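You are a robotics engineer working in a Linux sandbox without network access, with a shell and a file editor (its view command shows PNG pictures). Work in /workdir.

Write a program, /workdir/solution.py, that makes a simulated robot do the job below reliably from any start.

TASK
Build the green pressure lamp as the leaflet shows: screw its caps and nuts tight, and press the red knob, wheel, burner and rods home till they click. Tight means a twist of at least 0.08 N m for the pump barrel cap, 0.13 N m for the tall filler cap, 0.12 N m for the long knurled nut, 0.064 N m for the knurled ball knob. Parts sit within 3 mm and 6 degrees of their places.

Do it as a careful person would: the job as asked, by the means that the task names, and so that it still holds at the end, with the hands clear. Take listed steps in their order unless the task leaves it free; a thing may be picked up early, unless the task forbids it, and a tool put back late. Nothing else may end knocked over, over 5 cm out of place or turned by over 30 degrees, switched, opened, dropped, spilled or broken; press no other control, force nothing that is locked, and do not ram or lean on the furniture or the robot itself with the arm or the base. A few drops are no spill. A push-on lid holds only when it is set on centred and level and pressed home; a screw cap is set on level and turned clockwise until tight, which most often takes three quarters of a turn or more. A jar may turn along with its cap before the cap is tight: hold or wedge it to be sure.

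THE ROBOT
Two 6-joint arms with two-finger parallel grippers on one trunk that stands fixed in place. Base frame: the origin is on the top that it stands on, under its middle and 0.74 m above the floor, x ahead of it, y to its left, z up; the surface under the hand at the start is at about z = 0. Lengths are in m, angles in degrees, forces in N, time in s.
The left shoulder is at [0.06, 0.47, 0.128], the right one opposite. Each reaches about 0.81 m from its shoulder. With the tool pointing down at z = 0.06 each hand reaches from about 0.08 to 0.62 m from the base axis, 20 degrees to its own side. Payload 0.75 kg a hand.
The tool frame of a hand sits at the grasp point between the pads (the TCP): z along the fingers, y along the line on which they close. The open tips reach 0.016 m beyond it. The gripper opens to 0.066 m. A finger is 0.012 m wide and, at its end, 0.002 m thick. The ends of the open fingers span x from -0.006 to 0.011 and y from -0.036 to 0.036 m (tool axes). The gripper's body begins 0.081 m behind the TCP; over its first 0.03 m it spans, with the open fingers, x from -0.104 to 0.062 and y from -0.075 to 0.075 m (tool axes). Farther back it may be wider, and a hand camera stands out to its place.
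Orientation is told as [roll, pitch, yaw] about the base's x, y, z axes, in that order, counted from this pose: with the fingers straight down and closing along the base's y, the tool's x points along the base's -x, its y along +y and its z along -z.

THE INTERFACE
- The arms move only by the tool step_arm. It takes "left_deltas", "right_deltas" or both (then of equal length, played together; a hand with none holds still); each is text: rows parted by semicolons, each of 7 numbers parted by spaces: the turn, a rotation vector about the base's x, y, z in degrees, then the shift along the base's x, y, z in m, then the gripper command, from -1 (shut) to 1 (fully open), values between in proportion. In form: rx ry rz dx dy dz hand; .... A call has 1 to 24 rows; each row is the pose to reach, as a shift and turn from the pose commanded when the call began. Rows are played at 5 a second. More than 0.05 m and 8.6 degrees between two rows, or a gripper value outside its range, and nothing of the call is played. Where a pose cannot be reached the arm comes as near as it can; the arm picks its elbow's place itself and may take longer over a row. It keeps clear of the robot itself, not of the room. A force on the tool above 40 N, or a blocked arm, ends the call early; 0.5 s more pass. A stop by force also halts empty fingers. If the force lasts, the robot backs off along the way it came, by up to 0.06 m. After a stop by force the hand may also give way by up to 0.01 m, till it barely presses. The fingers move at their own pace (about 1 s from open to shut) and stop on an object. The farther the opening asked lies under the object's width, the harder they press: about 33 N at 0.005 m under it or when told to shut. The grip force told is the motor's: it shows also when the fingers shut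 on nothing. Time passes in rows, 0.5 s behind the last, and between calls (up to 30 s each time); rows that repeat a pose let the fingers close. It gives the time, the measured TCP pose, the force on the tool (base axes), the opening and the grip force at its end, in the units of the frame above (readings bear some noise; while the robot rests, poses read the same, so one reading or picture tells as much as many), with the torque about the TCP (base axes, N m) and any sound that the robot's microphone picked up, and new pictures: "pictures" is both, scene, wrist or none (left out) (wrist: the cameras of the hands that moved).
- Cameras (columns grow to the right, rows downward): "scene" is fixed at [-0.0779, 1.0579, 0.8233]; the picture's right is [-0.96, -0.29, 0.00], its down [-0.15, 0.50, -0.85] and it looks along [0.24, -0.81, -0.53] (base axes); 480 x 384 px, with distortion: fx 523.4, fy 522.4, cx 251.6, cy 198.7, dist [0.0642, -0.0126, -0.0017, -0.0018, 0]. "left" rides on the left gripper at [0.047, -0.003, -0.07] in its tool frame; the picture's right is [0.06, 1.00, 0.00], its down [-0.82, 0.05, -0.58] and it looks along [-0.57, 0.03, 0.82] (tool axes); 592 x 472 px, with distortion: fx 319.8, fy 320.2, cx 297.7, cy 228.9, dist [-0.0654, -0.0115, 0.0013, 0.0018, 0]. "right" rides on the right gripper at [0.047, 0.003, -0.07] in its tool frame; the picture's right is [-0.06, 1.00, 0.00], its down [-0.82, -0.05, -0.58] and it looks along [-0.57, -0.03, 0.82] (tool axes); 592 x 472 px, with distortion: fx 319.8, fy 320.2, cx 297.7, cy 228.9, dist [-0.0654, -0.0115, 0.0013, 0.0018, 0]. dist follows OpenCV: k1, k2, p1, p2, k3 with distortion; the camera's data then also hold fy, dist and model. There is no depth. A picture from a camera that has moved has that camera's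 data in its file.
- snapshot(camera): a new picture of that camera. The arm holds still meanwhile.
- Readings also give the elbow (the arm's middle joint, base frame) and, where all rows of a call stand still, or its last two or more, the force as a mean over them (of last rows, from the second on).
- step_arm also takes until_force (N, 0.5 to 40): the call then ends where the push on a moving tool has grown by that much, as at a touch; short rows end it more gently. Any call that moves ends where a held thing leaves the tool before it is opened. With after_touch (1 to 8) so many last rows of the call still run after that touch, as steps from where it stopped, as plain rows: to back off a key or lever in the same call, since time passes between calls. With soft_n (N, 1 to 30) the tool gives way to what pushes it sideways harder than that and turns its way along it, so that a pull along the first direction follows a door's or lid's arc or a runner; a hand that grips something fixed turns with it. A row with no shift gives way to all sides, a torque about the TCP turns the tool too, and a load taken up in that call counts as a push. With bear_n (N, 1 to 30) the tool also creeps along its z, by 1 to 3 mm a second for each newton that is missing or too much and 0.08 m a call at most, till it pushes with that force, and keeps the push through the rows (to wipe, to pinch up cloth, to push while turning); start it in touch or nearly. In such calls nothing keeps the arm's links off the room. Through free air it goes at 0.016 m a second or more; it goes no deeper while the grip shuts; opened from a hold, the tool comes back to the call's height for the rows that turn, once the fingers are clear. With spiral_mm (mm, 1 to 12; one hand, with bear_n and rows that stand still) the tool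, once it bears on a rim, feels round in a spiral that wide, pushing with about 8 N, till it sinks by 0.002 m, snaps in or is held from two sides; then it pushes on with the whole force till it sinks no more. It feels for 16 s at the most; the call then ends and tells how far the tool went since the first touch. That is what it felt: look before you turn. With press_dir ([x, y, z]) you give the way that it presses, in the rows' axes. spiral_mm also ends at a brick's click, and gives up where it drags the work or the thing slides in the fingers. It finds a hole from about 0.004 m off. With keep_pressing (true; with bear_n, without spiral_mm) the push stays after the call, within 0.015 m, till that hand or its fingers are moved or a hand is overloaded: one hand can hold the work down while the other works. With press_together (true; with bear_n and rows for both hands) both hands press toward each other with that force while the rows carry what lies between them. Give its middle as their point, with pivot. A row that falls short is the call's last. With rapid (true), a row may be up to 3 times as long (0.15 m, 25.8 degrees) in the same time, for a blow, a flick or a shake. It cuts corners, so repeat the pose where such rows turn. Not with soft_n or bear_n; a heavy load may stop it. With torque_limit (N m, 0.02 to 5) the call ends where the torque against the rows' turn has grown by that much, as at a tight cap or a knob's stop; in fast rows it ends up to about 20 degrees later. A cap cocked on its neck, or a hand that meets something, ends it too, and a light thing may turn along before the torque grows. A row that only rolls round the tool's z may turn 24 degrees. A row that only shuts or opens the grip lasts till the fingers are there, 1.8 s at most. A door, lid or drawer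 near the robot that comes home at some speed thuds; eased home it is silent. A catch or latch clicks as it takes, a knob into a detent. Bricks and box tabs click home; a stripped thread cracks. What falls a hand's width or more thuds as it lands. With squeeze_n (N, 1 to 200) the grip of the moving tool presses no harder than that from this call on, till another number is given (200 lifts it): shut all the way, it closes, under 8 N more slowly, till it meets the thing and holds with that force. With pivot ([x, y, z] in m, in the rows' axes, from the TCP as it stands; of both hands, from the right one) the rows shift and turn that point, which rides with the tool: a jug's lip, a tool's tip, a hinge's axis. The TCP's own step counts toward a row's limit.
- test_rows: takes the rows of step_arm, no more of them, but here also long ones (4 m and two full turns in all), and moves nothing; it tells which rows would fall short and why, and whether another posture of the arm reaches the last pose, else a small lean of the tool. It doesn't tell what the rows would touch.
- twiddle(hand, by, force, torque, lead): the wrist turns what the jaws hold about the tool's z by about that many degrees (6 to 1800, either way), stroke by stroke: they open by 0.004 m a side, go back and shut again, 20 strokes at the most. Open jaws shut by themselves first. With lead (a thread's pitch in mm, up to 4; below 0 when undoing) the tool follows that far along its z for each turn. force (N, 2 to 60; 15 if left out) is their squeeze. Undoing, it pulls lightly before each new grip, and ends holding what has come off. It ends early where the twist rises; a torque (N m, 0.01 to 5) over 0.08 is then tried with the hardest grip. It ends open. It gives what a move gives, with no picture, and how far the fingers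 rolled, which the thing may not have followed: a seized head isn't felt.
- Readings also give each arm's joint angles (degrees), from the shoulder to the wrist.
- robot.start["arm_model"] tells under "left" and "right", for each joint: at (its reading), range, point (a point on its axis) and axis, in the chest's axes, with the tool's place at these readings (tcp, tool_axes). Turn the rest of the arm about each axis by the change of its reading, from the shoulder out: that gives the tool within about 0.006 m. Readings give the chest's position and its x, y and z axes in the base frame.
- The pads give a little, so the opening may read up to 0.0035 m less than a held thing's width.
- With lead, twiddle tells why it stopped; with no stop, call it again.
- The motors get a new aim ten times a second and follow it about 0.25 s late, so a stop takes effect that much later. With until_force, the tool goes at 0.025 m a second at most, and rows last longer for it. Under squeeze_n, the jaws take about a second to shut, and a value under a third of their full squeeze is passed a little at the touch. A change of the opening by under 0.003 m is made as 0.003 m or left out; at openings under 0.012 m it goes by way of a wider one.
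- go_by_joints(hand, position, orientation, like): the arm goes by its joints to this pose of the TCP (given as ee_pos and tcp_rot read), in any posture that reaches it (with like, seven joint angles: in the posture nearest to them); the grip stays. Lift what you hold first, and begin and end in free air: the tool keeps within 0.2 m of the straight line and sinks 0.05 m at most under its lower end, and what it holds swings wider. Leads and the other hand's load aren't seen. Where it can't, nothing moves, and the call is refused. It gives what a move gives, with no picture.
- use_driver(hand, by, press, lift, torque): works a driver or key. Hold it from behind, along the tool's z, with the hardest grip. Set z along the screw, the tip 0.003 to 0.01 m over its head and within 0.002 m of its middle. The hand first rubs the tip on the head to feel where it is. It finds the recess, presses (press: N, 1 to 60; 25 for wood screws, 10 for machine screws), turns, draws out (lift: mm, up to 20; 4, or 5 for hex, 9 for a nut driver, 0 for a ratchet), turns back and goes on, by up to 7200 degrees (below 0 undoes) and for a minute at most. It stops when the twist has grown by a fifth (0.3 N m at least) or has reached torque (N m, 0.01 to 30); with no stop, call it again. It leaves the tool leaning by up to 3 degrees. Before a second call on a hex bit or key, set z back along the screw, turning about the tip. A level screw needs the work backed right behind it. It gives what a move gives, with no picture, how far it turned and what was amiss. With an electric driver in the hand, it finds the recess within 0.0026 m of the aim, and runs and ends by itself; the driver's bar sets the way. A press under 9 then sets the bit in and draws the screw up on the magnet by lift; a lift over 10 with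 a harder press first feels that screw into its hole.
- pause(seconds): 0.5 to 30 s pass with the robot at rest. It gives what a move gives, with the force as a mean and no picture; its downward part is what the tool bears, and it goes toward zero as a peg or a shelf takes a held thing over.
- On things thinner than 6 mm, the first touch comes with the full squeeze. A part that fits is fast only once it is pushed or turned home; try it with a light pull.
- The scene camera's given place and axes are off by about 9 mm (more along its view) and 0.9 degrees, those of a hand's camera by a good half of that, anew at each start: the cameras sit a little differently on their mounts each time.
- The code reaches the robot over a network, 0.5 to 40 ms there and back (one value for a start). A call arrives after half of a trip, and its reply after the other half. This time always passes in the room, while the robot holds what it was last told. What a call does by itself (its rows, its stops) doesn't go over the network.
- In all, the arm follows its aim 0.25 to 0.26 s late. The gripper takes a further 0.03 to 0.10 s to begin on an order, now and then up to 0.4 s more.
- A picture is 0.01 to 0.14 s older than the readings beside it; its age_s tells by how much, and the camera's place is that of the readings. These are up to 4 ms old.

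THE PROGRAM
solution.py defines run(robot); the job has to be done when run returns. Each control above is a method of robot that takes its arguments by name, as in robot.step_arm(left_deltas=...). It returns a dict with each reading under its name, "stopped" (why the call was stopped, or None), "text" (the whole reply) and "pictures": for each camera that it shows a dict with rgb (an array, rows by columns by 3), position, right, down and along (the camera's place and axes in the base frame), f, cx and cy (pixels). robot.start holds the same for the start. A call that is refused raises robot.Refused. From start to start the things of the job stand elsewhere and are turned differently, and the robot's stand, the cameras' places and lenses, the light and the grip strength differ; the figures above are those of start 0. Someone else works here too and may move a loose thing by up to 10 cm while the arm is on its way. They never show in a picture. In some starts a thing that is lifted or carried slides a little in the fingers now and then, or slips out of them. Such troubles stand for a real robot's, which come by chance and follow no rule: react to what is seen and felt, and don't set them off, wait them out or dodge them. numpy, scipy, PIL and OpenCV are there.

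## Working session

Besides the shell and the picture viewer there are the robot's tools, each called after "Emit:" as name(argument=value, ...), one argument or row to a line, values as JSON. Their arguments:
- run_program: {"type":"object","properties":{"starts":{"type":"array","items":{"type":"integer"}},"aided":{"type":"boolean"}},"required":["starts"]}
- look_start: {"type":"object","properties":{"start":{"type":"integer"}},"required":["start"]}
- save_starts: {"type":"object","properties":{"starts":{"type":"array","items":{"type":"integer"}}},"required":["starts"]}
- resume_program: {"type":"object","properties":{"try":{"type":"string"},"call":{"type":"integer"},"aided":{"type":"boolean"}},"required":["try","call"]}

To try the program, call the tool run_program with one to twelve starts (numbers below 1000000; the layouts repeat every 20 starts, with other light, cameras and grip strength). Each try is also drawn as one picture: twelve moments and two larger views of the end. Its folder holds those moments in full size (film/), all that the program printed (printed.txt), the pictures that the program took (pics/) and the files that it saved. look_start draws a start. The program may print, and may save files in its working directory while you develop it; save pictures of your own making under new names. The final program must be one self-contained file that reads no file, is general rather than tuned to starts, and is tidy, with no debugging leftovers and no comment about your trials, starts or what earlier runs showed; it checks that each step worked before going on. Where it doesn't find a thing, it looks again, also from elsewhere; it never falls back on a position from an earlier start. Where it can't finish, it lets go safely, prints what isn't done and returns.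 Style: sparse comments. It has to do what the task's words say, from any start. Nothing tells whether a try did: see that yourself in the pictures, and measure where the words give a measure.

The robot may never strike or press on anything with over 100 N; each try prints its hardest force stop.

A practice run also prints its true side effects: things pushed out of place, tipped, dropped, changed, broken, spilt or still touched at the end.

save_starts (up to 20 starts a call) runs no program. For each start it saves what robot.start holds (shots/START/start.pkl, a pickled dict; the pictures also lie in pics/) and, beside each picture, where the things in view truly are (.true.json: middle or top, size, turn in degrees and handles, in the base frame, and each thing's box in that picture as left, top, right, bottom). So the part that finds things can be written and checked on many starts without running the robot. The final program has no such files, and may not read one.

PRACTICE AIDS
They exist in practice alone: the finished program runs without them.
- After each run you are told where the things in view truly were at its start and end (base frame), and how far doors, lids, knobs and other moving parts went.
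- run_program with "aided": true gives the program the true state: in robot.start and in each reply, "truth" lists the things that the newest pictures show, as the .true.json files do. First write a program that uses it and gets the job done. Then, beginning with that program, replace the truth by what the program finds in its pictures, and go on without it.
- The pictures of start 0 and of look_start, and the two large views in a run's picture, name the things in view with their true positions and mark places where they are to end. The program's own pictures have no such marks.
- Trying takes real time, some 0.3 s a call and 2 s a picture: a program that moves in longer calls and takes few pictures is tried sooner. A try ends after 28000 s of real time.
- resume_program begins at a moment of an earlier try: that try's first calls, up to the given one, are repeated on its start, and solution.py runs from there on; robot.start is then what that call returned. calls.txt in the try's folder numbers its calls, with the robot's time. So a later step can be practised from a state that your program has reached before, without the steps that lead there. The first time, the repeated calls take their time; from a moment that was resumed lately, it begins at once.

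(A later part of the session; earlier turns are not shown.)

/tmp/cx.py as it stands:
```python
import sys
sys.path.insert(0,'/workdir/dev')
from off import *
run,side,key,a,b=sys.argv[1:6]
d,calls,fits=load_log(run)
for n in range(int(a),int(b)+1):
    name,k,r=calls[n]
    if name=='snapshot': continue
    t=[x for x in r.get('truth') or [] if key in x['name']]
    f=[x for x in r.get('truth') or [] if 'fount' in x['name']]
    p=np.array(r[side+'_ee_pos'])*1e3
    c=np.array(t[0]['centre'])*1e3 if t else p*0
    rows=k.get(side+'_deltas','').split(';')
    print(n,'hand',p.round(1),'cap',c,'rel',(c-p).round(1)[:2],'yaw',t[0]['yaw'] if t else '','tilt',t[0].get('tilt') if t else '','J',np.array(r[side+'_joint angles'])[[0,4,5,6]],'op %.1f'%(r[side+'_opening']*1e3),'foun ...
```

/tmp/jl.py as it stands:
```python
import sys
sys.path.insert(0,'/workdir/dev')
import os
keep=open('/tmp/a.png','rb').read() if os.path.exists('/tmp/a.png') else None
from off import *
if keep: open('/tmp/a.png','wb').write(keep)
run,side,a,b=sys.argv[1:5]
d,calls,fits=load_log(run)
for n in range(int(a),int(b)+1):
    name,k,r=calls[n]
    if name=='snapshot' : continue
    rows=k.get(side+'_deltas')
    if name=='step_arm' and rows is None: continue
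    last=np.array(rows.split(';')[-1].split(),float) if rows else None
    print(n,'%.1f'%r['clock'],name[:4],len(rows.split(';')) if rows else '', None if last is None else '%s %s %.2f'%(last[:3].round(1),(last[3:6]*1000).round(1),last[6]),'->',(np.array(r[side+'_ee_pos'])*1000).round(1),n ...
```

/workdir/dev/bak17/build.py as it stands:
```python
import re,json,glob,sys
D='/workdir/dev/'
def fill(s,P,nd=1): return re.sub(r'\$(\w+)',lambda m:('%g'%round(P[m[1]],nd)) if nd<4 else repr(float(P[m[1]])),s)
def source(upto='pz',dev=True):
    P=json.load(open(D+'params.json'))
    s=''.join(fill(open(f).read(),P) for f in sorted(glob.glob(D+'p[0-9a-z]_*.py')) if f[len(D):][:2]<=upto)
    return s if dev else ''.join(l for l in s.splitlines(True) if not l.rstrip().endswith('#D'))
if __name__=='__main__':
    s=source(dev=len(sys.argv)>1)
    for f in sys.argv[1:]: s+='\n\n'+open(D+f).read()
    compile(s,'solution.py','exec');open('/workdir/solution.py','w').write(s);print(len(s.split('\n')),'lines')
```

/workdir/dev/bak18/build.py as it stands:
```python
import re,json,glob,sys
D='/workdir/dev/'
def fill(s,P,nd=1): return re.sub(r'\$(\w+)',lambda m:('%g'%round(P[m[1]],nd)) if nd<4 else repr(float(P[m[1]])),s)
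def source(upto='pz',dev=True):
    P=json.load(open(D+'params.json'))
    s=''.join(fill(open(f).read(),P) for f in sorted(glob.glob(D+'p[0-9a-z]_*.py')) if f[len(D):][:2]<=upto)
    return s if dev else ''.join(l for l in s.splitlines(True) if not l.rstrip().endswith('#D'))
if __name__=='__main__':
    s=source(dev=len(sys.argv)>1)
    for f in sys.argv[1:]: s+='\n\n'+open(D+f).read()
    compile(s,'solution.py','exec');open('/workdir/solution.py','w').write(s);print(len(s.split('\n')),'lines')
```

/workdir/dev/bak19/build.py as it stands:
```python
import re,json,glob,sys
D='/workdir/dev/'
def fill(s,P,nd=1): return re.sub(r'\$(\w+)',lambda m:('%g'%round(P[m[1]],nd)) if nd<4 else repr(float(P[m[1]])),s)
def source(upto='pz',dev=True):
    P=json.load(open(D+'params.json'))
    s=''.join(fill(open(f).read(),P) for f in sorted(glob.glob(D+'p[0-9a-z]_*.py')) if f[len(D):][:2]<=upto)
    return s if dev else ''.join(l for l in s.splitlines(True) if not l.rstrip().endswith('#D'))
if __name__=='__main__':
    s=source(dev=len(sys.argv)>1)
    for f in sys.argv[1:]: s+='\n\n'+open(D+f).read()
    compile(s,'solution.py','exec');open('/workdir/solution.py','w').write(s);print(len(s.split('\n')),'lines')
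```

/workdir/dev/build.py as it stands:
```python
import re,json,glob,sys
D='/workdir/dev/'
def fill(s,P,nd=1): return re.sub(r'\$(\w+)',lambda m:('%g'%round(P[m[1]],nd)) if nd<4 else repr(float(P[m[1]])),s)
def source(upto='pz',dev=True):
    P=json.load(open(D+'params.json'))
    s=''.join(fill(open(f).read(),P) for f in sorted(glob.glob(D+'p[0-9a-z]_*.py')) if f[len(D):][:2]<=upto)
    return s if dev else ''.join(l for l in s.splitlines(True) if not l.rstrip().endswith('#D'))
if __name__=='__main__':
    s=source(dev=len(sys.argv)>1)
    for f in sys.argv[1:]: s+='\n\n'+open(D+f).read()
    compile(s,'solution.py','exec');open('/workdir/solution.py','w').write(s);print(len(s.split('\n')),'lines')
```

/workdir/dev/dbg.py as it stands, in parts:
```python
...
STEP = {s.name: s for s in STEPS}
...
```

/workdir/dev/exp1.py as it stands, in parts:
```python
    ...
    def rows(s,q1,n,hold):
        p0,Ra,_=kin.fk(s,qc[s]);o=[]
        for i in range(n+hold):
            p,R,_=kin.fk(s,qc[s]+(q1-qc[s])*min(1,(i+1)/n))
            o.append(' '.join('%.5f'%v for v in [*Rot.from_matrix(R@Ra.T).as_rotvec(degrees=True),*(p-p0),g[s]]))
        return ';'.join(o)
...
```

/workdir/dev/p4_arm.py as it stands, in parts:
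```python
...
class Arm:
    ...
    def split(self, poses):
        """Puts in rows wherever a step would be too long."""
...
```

```bash
cd /workdir; cat > /tmp/pr.py <<'E'
import re,sys
run,step,last=sys.argv[1],sys.argv[2],int(sys.argv[3])
on=False;rows=[];cur=[];op=''
for l in open(f'/workdir/runs/{run}/out.txt'):
    m=re.search(r' STEP (.*)',l)
    if m: on=m.group(1)==step
    if not on: continue
    m=re.search(r'turn (True|False) (\S+) (\S+) \[(.*?)\] \[(.*?)\] twist (\S+) lag (\S+) op (\S+)',l)
    if m and float(m.group(2))>0: cur.append('%s%.0f:%d'%('' if m.group(1)=='True' else '!',float(m.group(3)),round(float(m.group(6))*100)));op=m.group(8)
    if 'gripped' in l and cur: cur.append('G'+l.split()[3])
    m=re.search(r'stroke (True|False) borne (\S+) \((\S+) (\S+) (\S+)\|.*tank \((\S+) (\S+) (\S+)\|(\S+) (\S+) (\S+)\)',l)
    if m: rows.append('%s z%s t%s | %s | %s'%(m.group(2),m.group(5)[2:],m.group(11),' '.join(cur),op));cur=[]
print('\n'.join(rows[-last:]))
E
python /tmp/pr.py 020_start129 ball 42; echo; python /tmp/pr.py 020_start136 ball 13
```

```text
0.00 z0.7 t-8.2 | 44:7 | 24.5
0.00 z0.6 t-8.2 | 44:4 | 24.8
0.00 z0.4 t-8.2 | 44:5 | 24.8
0.00 z0.3 t-8.1 | 44:2 | 25.0
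0.05 z0.2 t-8.1 | 17:-5 G24.0 18:2 20:7 21:4 23:4 24:9 26:10 27:11 44:3 | 25.3
-0.01 z0.1 t-8.0 | 17:2 G23.8 19:2 20:4 21:5 23:5 24:1 44:2 | 24.5
0.02 z0.0 t-8.0 | 17:0 G23.5 18:7 20:9 21:7 23:6 24:6 26:10 27:6 44:-1 | 24.3
0.02 z9.9 t-8.0 | 17:-3 G23.5 19:9 20:6 22:6 23:6 24:4 45:-1 | 24.5
-0.01 z9.8 t-8.0 | 17:-1 G23.5 18:6 20:1 22:6 23:5 24:2 44:0 | 24.5
0.03 z9.7 t-8.0 | 17:-3 G23.8 19:1 20:0 22:6 23:9 24:8 26:9 27:10 44:3 | 25.0
0.09 z9.6 t-8.2 | 17:4 G23.5 18:10 20:11 21:7 22:12 24:15 25:15 27:13 | 23.5
0.10 z9.6 t-8.4 | 17:-2 G23.8 18:6 20:10 21:7 22:15 24:11 25:14 27:18 | 23.5
0.07 z9.6 t-8.5 | 17:-2 G24.0 18:4 20:7 21:5 23:10 24:10 26:12 27:14 44:7 | 24.5
0.09 z9.6 t-8.6 | 17:-1 G24.0 18:8 20:9 22:7 23:6 24:6 26:12 27:17 | 23.5
0.08 z9.6 t-8.7 | 17:-2 G24.0 18:11 20:14 21:8 23:6 24:8 26:12 27:17 | 23.5
0.07 z9.6 t-8.7 | 17:0 G24.0 18:12 20:11 22:7 23:9 24:7 26:11 27:15 | 23.5
0.07 z9.6 t-8.9 | 17:0 G24.0 18:10 20:8 21:5 23:9 24:6 26:10 27:15 44:8 | 24.5
0.07 z9.6 t-9.0 | 17:2 G24.0 18:8 20:6 21:6 23:10 24:6 26:12 27:13 44:8 | 24.5
0.06 z9.6 t-9.1 | 17:1 G24.0 18:11 20:14 21:1 23:9 24:11 26:9 27:13 45:6 | 24.5
0.08 z9.7 t-9.1 | 17:2 G24.0 18:12 20:11 21:6 23:6 24:12 26:16 27:13 | 23.5
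0.07 z9.6 t-9.1 | 17:-1 G24.0 18:8 20:10 21:9 23:7 24:7 26:10 27:15 44:7 | 24.5
0.09 z9.6 t-9.2 | 17:1 G24.0 18:17 20:12 22:3 23:9 24:7 26:13 27:16 | 23.5
0.09 z9.7 t-9.3 | 17:-3 G24.0 18:11 20:13 22:8 23:8 25:15 26:16 27:12 | 23.5
0.07 z9.6 t-9.7 | 17:0 G24.0 18:12 20:4 21:5 23:9 24:5 26:10 27:16 44:8 | 24.5
0.05 z9.5 t-9.8 | 16:-3 G24.0 18:12 20:11 21:8 23:2 24:5 26:9 27:11 44:12 | 24.5
0.07 z9.5 t-9.9 | 17:1 G24.0 18:10 20:13 21:9 23:11 25:4 26:10 27:15 44:8 | 24.5
0.08 z9.6 t-9.9 | 17:-2 G24.0 18:11 20:8 21:10 23:6 24:5 26:14 27:13 | 23.5
0.07 z9.6 t-10.3 | 17:-4 G24.0 18:11 20:10 21:5 23:11 24:9 26:13 27:13 44:10 | 24.5
0.06 z9.6 t-10.3 | 17:0 G24.0 18:14 19:10 21:10 23:7 24:8 26:10 27:11 44:8 | 24.5
0.06 z9.6 t-10.4 | 17:2 G24.0 18:11 20:13 22:7 23:6 24:2 26:6 27:10 44:4 | 24.5
0.10 z9.7 t-10.6 | 17:-3 G24.0 18:8 20:6 21:6 23:9 24:15 25:15 27:16 | 23.8
0.07 z9.6 t-10.7 | 17:2 G24.0 18:11 20:7 22:6 23:8 25:6 26:12 28:13 45:10 | 24.5
0.07 z9.6 t-10.7 | 17:-1 G24.0 18:9 20:7 21:7 23:9 25:3 26:13 27:13 | 23.5
0.04 z9.6 t-10.9 | 17:-1 G24.0 18:7 20:2 21:4 23:10 24:10 26:8 27:12 44:12 | 24.5
0.06 z9.6 t-11.0 | 17:-2 G24.0 18:11 20:5 22:10 23:10 24:13 26:10 27:12 44:2 | 24.3
0.04 z9.6 t-11.0 | 17:0 G24.0 18:14 20:5 21:5 22:8 24:11 26:7 27:12 44:6 | 24.3
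0.09 z9.6 t-11.0 | 17:-1 G24.0 18:14 20:8 21:8 23:11 24:15 26:14 27:13 | 23.8
0.07 z9.6 t-11.0 | 17:1 G24.0 18:14 20:11 21:11 23:12 24:6 26:10 28:11 44:5 | 24.5
0.09 z9.6 t-11.0 | 17:0 G24.0 18:16 20:14 21:13 23:7 24:5 26:3 27:9 | 23.8
0.10 z9.6 t-10.8 | 17:0 G24.0 18:17 19:16 21:15 22:10 24:12 26:11 27:10 | 23.8
0.10 z9.7 t-10.6 | 17:2 G24.0 18:15 20:17 21:16 22:12 24:10 26:12 27:11 | 23.8
0.10 z9.7 t-10.5 | 17:-5 G24.0 18:17 19:15 21:15 23:13 24:11 26:12 27:11 | 23.8

0.00 z0.2 t-11.8 | 45:3 | 25.2
0.06 z0.0 t-11.8 | 17:-3 G23.7 18:9 20:9 21:9 23:9 24:12 26:12 27:13 45:1 | 25.2
0.05 z9.9 t-11.8 | 17:-1 G23.7 18:5 20:7 21:7 23:7 24:11 26:11 27:10 44:5 | 25.0
0.06 z9.7 t-11.7 | 17:0 G23.7 18:8 20:11 21:8 23:7 24:12 25:12 27:11 44:3 | 25.0
0.05 z9.6 t-11.7 | 17:4 G23.7 18:6 20:6 21:10 23:8 25:9 26:10 28:13 45:2 | 25.0
0.05 z9.5 t-11.7 | 17:-1 G23.7 18:8 20:5 21:6 23:7 24:7 26:13 27:8 44:6 | 25.2
0.11 z9.6 t-11.7 | 17:6 G23.7 18:14 20:13 21:17 22:17 24:13 26:17 27:16 | 23.4
0.10 z9.6 t-11.7 | 17:-1 G23.7 18:15 20:7 21:13 22:17 24:15 26:15 27:17 | 23.7
0.07 z9.6 t-12.6 | 17:4 G23.9 18:14 19:12 21:9 22:15 24:10 25:10 27:17 | 23.7
0.08 z9.7 t-13.2 | 17:7 G23.9 18:17 20:12 21:13 22:10 24:10 25:10 27:16 | 23.7
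0.10 z9.7 t-13.9 | 17:4 G23.9 18:15 20:17 21:12 23:11 24:13 26:15 27:13 | 23.7
0.11 z9.7 t-14.7 | 17:3 G23.9 18:16 19:15 21:13 22:14 24:12 25:18 27:15 | 23.9
0.11 z9.7 t-14.7 | 17:3 G23.9 18:15 20:12 22:8 23:8 24:9 26:17 27:16 | 23.7
```

```bash
cd /workdir; R=020 /tmp/seg 129 nut | grep -v "  fit\|creep\|turn True" | awk -F/ '$1>=1130 && $1<=1260' | cut -c1-170; echo; R=020 /tmp/seg 129 ring | grep -v "  fit" | awk -F/ '$1>=1745 && $1<=1790' | cut -c1-210 | tail -32
```

```text
1132/1098    widened 38.5 [2.43 3.87 4.83 4.82]
1134/1098    observe nut True (-29.1 5.2 127.6|0.6 0.7 -70.0) local (-27.1 0.9 115.2|0.7 0.6 -62.1)
1134/1098    stroke False borne 0.01 (-27.1 0.9 115.2|0.7 0.6 -62.1) tank (-2.7 0.5 12.3|-0.0 0.1 -7.9) [(136.0, 0.143)]
1140/1105    gripped opening 19.5 [ 0.  -1.1 -0.8]
1145/1118    widened 38.5 [2.29 3.79 4.68 4.68]
1147/1118    observe nut True (-29.9 5.4 127.1|0.4 0.5 -70.1) local (-27.1 0.7 114.8|0.4 0.5 -62.1)
1147/1118    stroke False borne 0.00 (-27.1 0.7 114.8|0.4 0.5 -62.1) tank (-3.4 0.8 12.3|-0.0 0.1 -8.0) [(-43.0, 0.143)]
1152/1125    gripped opening 19.5 [2.7 2.3 0.7]
1154/1136    >> step_arm stopped in row 17 (right hand): the torque grew by the amount asked; the commanded pose is now the measured one stopped in row 17 (right hand): t
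1154/1136      turn False 127.0 127.0 [-30.52   4.9  145.8 ] [2.2 5.6 3.2] twist -0.15 lag 0.07 op 19.5 [(-164.0, 0.142)]
1166/1145    widened 38.5 [2.78 4.32 4.4  4.36]
1168/1145    spin tank 0 0.58 at0 0.52
1168/1145    observe nut True (-30.5 5.2 127.5|0.3 -0.1 -70.2) local (-27.2 0.6 115.2|0.4 -0.2 -62.0)
1168/1145    stroke False borne 0.18 (-27.2 0.6 115.2|0.4 -0.2 -62.0) tank (-3.9 0.6 12.3|-0.0 0.1 -8.2) [(-174.0, 0.142)]
1174/1155    gripped opening 4.5 [-2.9 -4.7  0.5]
1174/1155 TROUBLE the nut is not between the fingers 
1178/1161   hold left cost 6.1 lean 4 turn 315 angle 180 [ -65.85   36.21   49.19   -0.62   90.36 -135.52]
1178/1161   hold right cost 3.4 lean 0 turn 262 angle 180 [ 64.19  29.41  61.42  -2.29  90.35 -81.05]
1178/1161   watch 50 best 2.45 own 0.21 far 0.19 slope 14
1193/1175    at grasp (-0.1 0.3 1.9|0.2 0.5 0.3)
1195/1177    gripped opening 20.0 [ 0.7  1.8 -0.2]
1196/1178    >> step_arm stopped in row 3 (right hand): the torque grew by the amount asked; the commanded pose is now the measured one stopped in row 3 (right hand): the
1196/1178      turn False 1.1 1.1 [-33.59   4.05 145.55] [-2.5 -6.8 -0.5] twist -0.12 lag 0.02 op 20.0 [(-177.0, 0.142)]
1206/1186    widened 39.0 [2.69 3.96 3.98 3.98]
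1208/1186    spin tank 0 0.60 at0 0.54
1208/1186    observe nut True (-32.8 3.8 128.0|-0.0 -1.1 -70.0) local (-26.8 0.4 115.7|0.2 -1.1 -61.9)
1208/1186    stroke True borne 0.21 (-26.8 0.4 115.7|0.2 -1.1 -61.9) tank (-6.6 -0.4 12.3|-0.0 0.1 -8.1) [(176.0, 0.142)]
1209/1189    widened 39.0 [2.94 4.28 4.31 4.31]
1212/1191    spin tank 0 0.60 at0 0.54
1212/1191    observe nut True (-32.8 3.6 128.0|-0.3 -1.2 -70.0) local (-26.7 0.4 115.6|-0.1 -1.3 -62.0)
1212/1191 RESULT nut True 338s (-26.7 0.4 115.6|-0.1 -1.3 -62.0) []
1212/1191 CHECKPOINT nut

1752/1694   plan ring left to tank (0.0 0.0 209.0|0.0 0.0 0.0) cost 4.8 = 1.3 + 3.5 lean -40 turn 240>150 [-66.  10.  84.  21.  52. 143.] total 4.8
1752/1694   watch 51 best 1.07 own 0.20 far 0.21 slope 38
1761/1711      creep [ 0.23  0.28 -5.41  0.21  0.17 -0.18] [ 0.    0.8   0.19  0.31 -0.55 -0.36] [-1.  1.  1.  1. -1. -1.] [ 1.1 -1.5  3.5]
1762/1712      creep [ 0.82  0.78  0.   -0.31 -0.    0.13] [ 0.23  0.    0.    0.   -0.16  0.  ] [-1.  1.  1.  1. -1. -1.] [ 1.2 -1.3  2.9]
1763/1712      creep [ 0.01 -1.12 -2.5  -0.24 -0.06 -0.18] [ 0.    0.    0.31  0.   -0.87  0.  ] [ 1.  1.  1.  1. -1. -1.] [0.9 0.6 1.5]
1764/1713      creep [-0.67 -0.33 -2.5   0.19  0.    0.12] [-0.16  0.46  0.    0.07  0.   -0.4 ] [ 1.  1.  1.  1. -1. -1.] [ 1.7 -2.   2.9]
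1765/1714      creep [ 0.5   0.07 -2.5   0.25  0.03  0.16] [ 0.    0.46  0.    0.24 -0.2  -0.34] [-1.  1.  1.  1. -1. -1.] [ 1.3 -1.1  2.8]
1766/1715      creep [ 0.82  0.25 -2.5   0.28 -0.16  0.27] [ 0.    0.5   0.    0.38 -0.19 -0.57] [-1.  1.  1.  1. -1. -1.] [ 1.1 -1.1  3.1]
1767/1715      creep [ 0.5  -0.25 -1.53  0.   -0.06  0.15] [ 0.    0.26  0.    0.16 -0.22 -0.31] [-1.  1.  1.  1. -1. -1.] [ 0.7 -1.2  3.4]
1768/1716      creep [-0.01 -0.04  0.   -0.12  0.01  0.25] None [-1.  1.  1.  1. -1. -1.] [-1.9  0.7  5.4]
1768/1716    at grasp (-1.1 -0.0 1.3|-0.1 0.1 0.2)
1769/1717    gripped opening 2.0 [-2.7  2.1  6.6]
1770/1719    >> step_arm stopped in row 7 (left hand): the held thing left the tool; the commanded pose is now the measured one stopped in row 7 (left hand): the held thing left the tool; the commanded pose is 
1770/1719 TROUBLE the left arm was stopped 
1782/1735   find ring 0.14 (110.6 326.1 22.5|-0.0 0.1 -2.3) ring 0.14 (110.6 326.1 22.5|-0.0 0.1 -2.3) ring 0.02 (110.6 326.1 25.3|179.9 -3.7 -0.3)
1785/1758   inspect ring [0.58] [748.] [0.31] best 0.58 lead 9.31 (110.6 326.1 22.4|0.0 0.1 -2.4)
1789/1765   inspect ring [0.56] [1247.] [0.29] best 0.56 lead 9.29 (110.6 326.1 22.4|0.2 0.1 -2.3)
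1789/1765    spin ring 0 0.47 at0 0.41
1789/1765   plan ring left to tank (0.0 0.0 209.0|0.0 0.0 0.0) cost 5.4 = 1.2 + 4.3 lean -30 turn 255>75 [ -58.   18.   69.  -26.   76. -123.] total 5.4
1789/1765   watch 52 best 1.07 own 0.25 far 0.21 slope 26
```

```bash
cd /workdir; R=020 /tmp/seg 118 "filler cap" | grep -v "  fit" | awk -F/ '$1>=470 && $1<=492' | cut -c1-230 | tail -16; echo; R=020 /tmp/seg 126 nut | grep "stroke\|astray\|spin\|hold\|widened" | cut -c1-160 | tail -18
```

```text
476/469      creep [-0.76 -1.66 -5.22  0.12 -0.02 -0.07] [ 0.    0.29  0.86  0.   -1.3  -0.25] [ 1.  1.  1.  1. -1. -1.] [ 1.  -0.5  3.2]
477/470      creep [ 1.27  0.77  0.    0.27  0.24 -0.1 ] [ 0.    0.    0.    0.05 -0.4   0.  ] [ 1.  1.  1.  1. -1. -1.] [0.9 0.3 4.4]
478/471      creep [-0.31  0.6  -2.5   0.22  0.62 -0.08] [ 0.    0.58  0.    0.28 -0.24 -0.18] [ 1.  1.  1.  1. -1. -1.] [ 0.8 -0.6  3.3]
479/471      creep [ 0.44 -0.03 -2.5  -0.07  0.6   0.26] [ 0.    0.54  0.    0.   -0.34 -0.24] [ 1.  1.  1.  1. -1. -1.] [0.8 0.1 3.4]
480/472      creep [ 1.3   0.22 -2.5   0.29  0.15  0.26] [ 0.    0.39  0.12  0.   -0.74 -0.38] [ 1.  1.  1.  1. -1. -1.] [ 0.1 -1.6  3.5]
481/473      creep [ 1.11  0.59 -0.55  0.54 -0.1   0.08] [ 0.    0.07  0.    0.03 -0.38 -0.24] [ 1.  1.  1.  1. -1. -1.] [-3.  -2.5  2.2]
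482/474      creep [-0.51 -0.19 -0.16  0.22  0.38 -0.24] [0.   0.   0.08 0.06 0.   0.  ] [ 1.  1.  1.  1. -1. -1.] [ 0.4 -1.7  1.6]
483/474    at grasp (0.3 -0.8 1.2|-0.0 0.5 -0.4)
484/475    gripped opening 30.0 [-2.1 -1.8  0.2]
485/478    >> step_arm stopped in row 7 (right hand): the held thing left the tool; the commanded pose is now the measured one stopped in row 7 (right hand): the held thing left the tool; the commanded pose is now the measured one
485/478 TROUBLE the right arm was stopped 

1104/1047    stroke False borne 0.00 (-27.0 0.4 115.0|0.0 0.5 -74.3) tank (-6.7 0.0 12.2|-0.1 0.1 -5.1) [(-100.0, 0.143)]
1104/1047    astray [ 2.61 -1.47  0.  ]
1125/1075    widened 38.4 [1.58 1.54 1.54 1.54]
1127/1075    spin tank 0 0.48 at0 0.42
1127/1075    stroke False borne 0.07 (-26.8 0.1 114.5|1.9 0.6 -74.3) tank (-0.4 3.9 12.2|-0.1 0.1 -6.9) [(78.0, 0.142)]
1127/1075    astray [3.52 0.22 0.  ]
1157/1102    widened 38.8 [2.64 4.36 5.21 5.18]
1159/1102    spin tank 0 0.58 at0 0.52
1159/1102    stroke False borne 0.18 (-27.1 0.8 114.5|1.4 1.2 -74.0) tank (-0.4 3.8 12.2|-0.1 0.1 -7.9) [(54.0, 0.142)]
1183/1123    widened 38.4 [-0.65 -0.64 -0.64 -0.68]
1185/1123    spin tank 0 0.57 at0 0.51
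1185/1123    stroke False borne 0.17 (-27.0 1.1 114.1|1.6 1.2 -74.0) tank (0.4 3.8 12.2|-0.1 0.1 -7.8) [(49.0, 0.142)]
1185/1123    astray [ 6.77 -1.53  0.  ]
1212/1149    widened 38.3 [ 0.15 -0.6  -0.65 -0.65]
1214/1149    spin tank 0 0.50 at0 0.44
1214/1149    stroke True borne 0.22 (-27.1 1.2 113.9|1.6 1.4 -74.0) tank (3.2 4.0 12.2|-0.1 0.1 -9.7) [(43.0, 0.142)]
1215/1153    widened 34.7 [-1.42 -0.45  1.22 -0.23]
1218/1155    spin tank 0 0.60 at0 0.54
```

```bash
cd /workdir; R=020 /tmp/seg 129 nut | grep -v "  fit" | awk -F/ '$1>=1163 && $1<=1178' | cut -c1-200; cd dev; OMP_NUM_THREADS=1 PYTHONPATH=$PYTHONPATH:. python /tmp/cx.py 020_start129 right "long knurled" 1163 1177 | cut -c1-150; python /tmp/jl.py 020_start129 right 1163 1177 | cut -c1-170
```

```text
1163/1142      turn True 138.9 137.5 [-30.53   4.97 145.78] [ 4.2  7.6 12.5] twist 0.17 lag 1.60 op 19.5 [(-173.0, 0.142)]
1164/1143      turn True 140.4 138.7 [-30.5    5.08 145.79] [0.3 0.9 4.4] twist 0.15 lag 1.89 op 19.5 [(-174.0, 0.142)]
1166/1145    widened 38.5 [2.78 4.32 4.4  4.36]
1168/1145    spin tank 0 0.58 at0 0.52
1168/1145    observe nut True (-30.5 5.2 127.5|0.3 -0.1 -70.2) local (-27.2 0.6 115.2|0.4 -0.2 -62.0)
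1168/1145    stroke False borne 0.18 (-27.2 0.6 115.2|0.4 -0.2 -62.0) tank (-3.9 0.6 12.3|-0.0 0.1 -8.2) [(-174.0, 0.142)]
1169/1150      turn True 0.0 -2.0 [-31.24   4.29 162.91] [ -5.8 -10.3  -3.7] twist -0.06 lag 0.43 op 38.5 [(-174.0, 0.142)]
1169/1150      creep [  0.63   0.38 -15.87  -1.31  -0.98  -1.82] [ 0.43  0.    2.97 -1.18 -2.98  1.87] [-0. -0. -0. -0. -0. -0.] [ -5.8 -10.3  -3.7]
1170/1152      creep [-0.39  0.22 -0.62 -0.71  0.08 -0.98] [ 0.12  0.    0.12 -0.16 -0.12  0.95] [ 1. -0.  1. -1. -1.  1.] [2.4 4.1 3.1]
1171/1152      creep [-0.3   1.15 -0.48 -0.43  0.11 -0.6 ] [ 0.09  0.    0.09  0.   -0.33  0.59] [ 1. -0.  1. -1. -1.  1.] [-2.8 -5.7 -1.2]
1174/1155    gripped opening 4.5 [-2.9 -4.7  0.5]
1174/1155 TROUBLE the nut is not between the fingers 
1178/1161   hold left cost 6.1 lean 4 turn 315 angle 180 [ -65.85   36.21   49.19   -0.62   90.36 -135.52]
1178/1161   hold right cost 3.4 lean 0 turn 262 angle 180 [ 64.19  29.41  61.42  -2.29  90.35 -81.05]
1178/1161   watch 50 best 2.45 own 0.21 far 0.19 slope 14
1163 hand [283.3 -28.8 153.8] cap [280. -26. 142.] rel [-3.3  2.8] yaw -173.0 tilt 0 J [64.  -2.  88.7 92. ] op 19.5 fount   1
1164 hand [283.3 -28.7 153.8] cap [280. -26. 142.] rel [-3.3  2.7] yaw -174.0 tilt 0 J [64.  -2.  88.7 93.2] op 19.5 fount   1
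1165 hand [283.2 -28.6 153.7] cap [280. -26. 142.] rel [-3.2  2.6] yaw -174.0 tilt 0 J [64.  -2.  88.6 93.1] op 19.5 fount   1
1166 hand [283.1 -28.6 154. ] cap [280. -26. 142.] rel [-3.1  2.6] yaw -174.0 tilt 0 J [64.1 -2.1 88.6 92.9] op 38.5 fount   1
1169 hand [282.3 -28.6 170.8] cap [280. -26. 142.] rel [-2.3  2.6] yaw -174.0 tilt 0 J [ 63.6  -0.8  92.  -47.5] op 38.5 fount   7
1170 hand [283.2 -28.5 155.7] cap [280. -26. 142.] rel [-3.2  2.5] yaw -174.0 tilt 0 J [ 64.   -2.1  89.2 -46.3] op 38.5 fount   6
1171 hand [283.1 -29.4 155.6] cap [280. -26. 142.] rel [-3.1  3.4] yaw -174.0 tilt 0 J [ 64.   -2.2  89.4 -45.9] op 38.5 fount   1
1172 hand [283.4 -28.4 155.5] cap [280. -26. 142.] rel [-3.4  2.4] yaw -174.0 tilt 0 J [ 64.   -2.2  89.1 -45.2] op 38.5 fount   1
1173 hand [282.  -28.3 170.6] cap [280. -26. 142.] rel [-2.   2.3] yaw -174.0 tilt 0 J [ 63.9  -1.6  92.4 -45.9] op 38.5 fount   1
1174 hand [282.7 -28.8 172.2] cap [279. -26. 142.] rel [-3.7  2.8] yaw -174.0 tilt 0 J [ 63.7  -1.3  92.6 -46.2] op 4.5 fount   1
1175 hand [282.8 -28.7 172.2] cap [279. -26. 142.] rel [-3.8  2.7] yaw -174.0 tilt 0 J [ 63.7  -1.3  92.6 -46.2] op 4.5 fount   1
1176 hand [283.9 -29.8 179.3] cap [280. -28. 147.] rel [-3.9  1.8] yaw -174.0 tilt 2 J [ 63.4  -0.9  96.  -46.8] op 4.5 fount   1
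1177 hand [283.3 -29.7 177.1] cap [277. -27. 142.] rel [-6.3  2.7] yaw -174.0 tilt 0 J [ 63.5  -0.9  95.7 -46.8] op 26.5 fount   1
1163 1142.3 step 1 [ 0.  -0.1 -1.5] [0. 0. 0.] -1.00 -> [283.3 -28.8 153.8] [64.  28.7 63.1 -2.  88.7 92. ] [ 4.2  7.6 12.5] op 19.5 
1164 1143.0 step 1 [ 0.  -0.1 -1.5] [0. 0. 0.] -1.00 -> [283.3 -28.7 153.8] [64.  28.7 63.1 -2.  88.7 93.2] [0.3 0.9 4.4] op 19.5 
1165 1143.8 step 1 [ 2.6 -1.4  1.9] [ 1.2  2.3 22.2] -1.00 -> [283.2 -28.6 153.7] [64.  28.7 63.1 -2.  88.6 93.1] [ 3.4  7.5 -2.9] op 19.5 
1166 1144.9 step 1 [0. 0. 0.] [0. 0. 0.] 0.17 -> [283.1 -28.6 154. ] [64.1 28.6 63.1 -2.1 88.6 92.9] [ 3.2  6.1 -0.6] op 38.5 
1169 1150.1 step 7 [ -5.9  -0.5 140.3] [0. 0. 0.] 0.17 -> [282.3 -28.6 170.8] [ 63.6  28.6  59.9  -0.8  92.  -47.5] [ -5.8 -10.3  -3.7] op 38.5 
1170 1151.8 step 6 [-0.6 -1.  -1.4] [ -1.2  -0.7 -16. ] 0.17 -> [283.2 -28.5 155.7] [ 64.   28.8  62.6  -2.1  89.2 -46.3] [2.4 4.1 3.1] op 38.5 
1171 1152.5 step 1 [-0.  -0.1 -0.8] [-0.4  0.2 -0.5] 0.17 -> [283.1 -29.4 155.6] [ 64.   28.8  62.6  -2.2  89.4 -45.9] [-2.8 -5.7 -1.2] op 38.5 
1172 1153.3 step 1 [ 0.3 -0.1 -0.5] [-0.4  1.1 -0.4] 0.17 -> [283.4 -28.4 155.5] [ 64.   28.8  62.6  -2.2  89.1 -45.2] [0.7 2.  2.9] op 38.5 
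1173 1154.0 step 1 [0.4 1.1 0.7] [ 2.1 -0.3 18.7] 0.17 -> [282.  -28.3 170.6] [ 63.9  28.8  59.6  -1.6  92.4 -45.9] [-4.9 -9.6 -3.3] op 38.5 
1174 1155.3 step 1 [0. 0. 0.] [0. 0. 0.] -1.00 -> [282.7 -28.8 172.2] [ 63.7  28.9  59.2  -1.3  92.6 -46.2] [-2.9 -4.7  0.5] op 4.5 
1176 1156.8 step 1 [0.2 0.9 0.7] [-0.8 -0.7 16.7] -1.00 -> [283.9 -29.8 179.3] [ 63.4  30.   56.1  -0.9  96.  -46.8] [ -5.3 -12.4 -13.1] op 4.5 
1177 1159.0 step 1 [0. 0. 0.] [0. 0. 0.] -0.19 -> [283.3 -29.7 177.1] [ 63.5  30.   56.4  -0.9  95.7 -46.8] [-0.6  0.1 -1.3] op 26.5 
```

```bash
cd /workdir/dev; ls; mkdir -p bak20 && cp p*.py params.json build.py bak20/; wc -l p*.py
```

```text
__pycache__
an1.py
armfit.py
armfit2.py
ba.py
ba11.pkl
ba2.pkl
ba2.py
ba3.py
bak13
bak15
bak16
bak17
bak18
bak19
build.py
cams11.pkl
col.py
col2.py
crops.py
dbg.py
ed.py
exp1.py
exp10.py
exp11.py
exp12.py
exp2.py
exp3.py
exp4.py
exp5.py
exp6.py
exp7.py
exp8.py
exp9.py
fing0.py
fing1.py
found.pkl
fric.py
kin.py
lib0.py
measure.py
models0.py
off.py
old_p9.txt
old_pa.txt
p0_head.py
p1_shapes.py
p2_models.py
p3_view.py
p4_arm.py
p5_world.py
p6_find.py
p7_plan.py
p8_survey.py
p9_grasp.py
pa_hands.py
params.json
params_ba.json
pb_job.py
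reg.pkl
reg.py
replay.py
sfm.py
sfm11.pkl
sheet.py
t0.py
t_find.py
t_grasp.py
t_job.py
t_lock.py
t_plan.py
t_reg.py
t_reg2.py
t_watch.py
tw.py
v1.py
v2.py
v3.py
v4.py
v5.py
   102 p0_head.py
   117 p1_shapes.py
    98 p2_models.py
   185 p3_view.py
   229 p4_arm.py
   211 p5_world.py
   207 p6_find.py
   256 p7_plan.py
   150 p8_survey.py
   307 p9_grasp.py
   380 pa_hands.py
   102 pb_job.py
  2344 total
```

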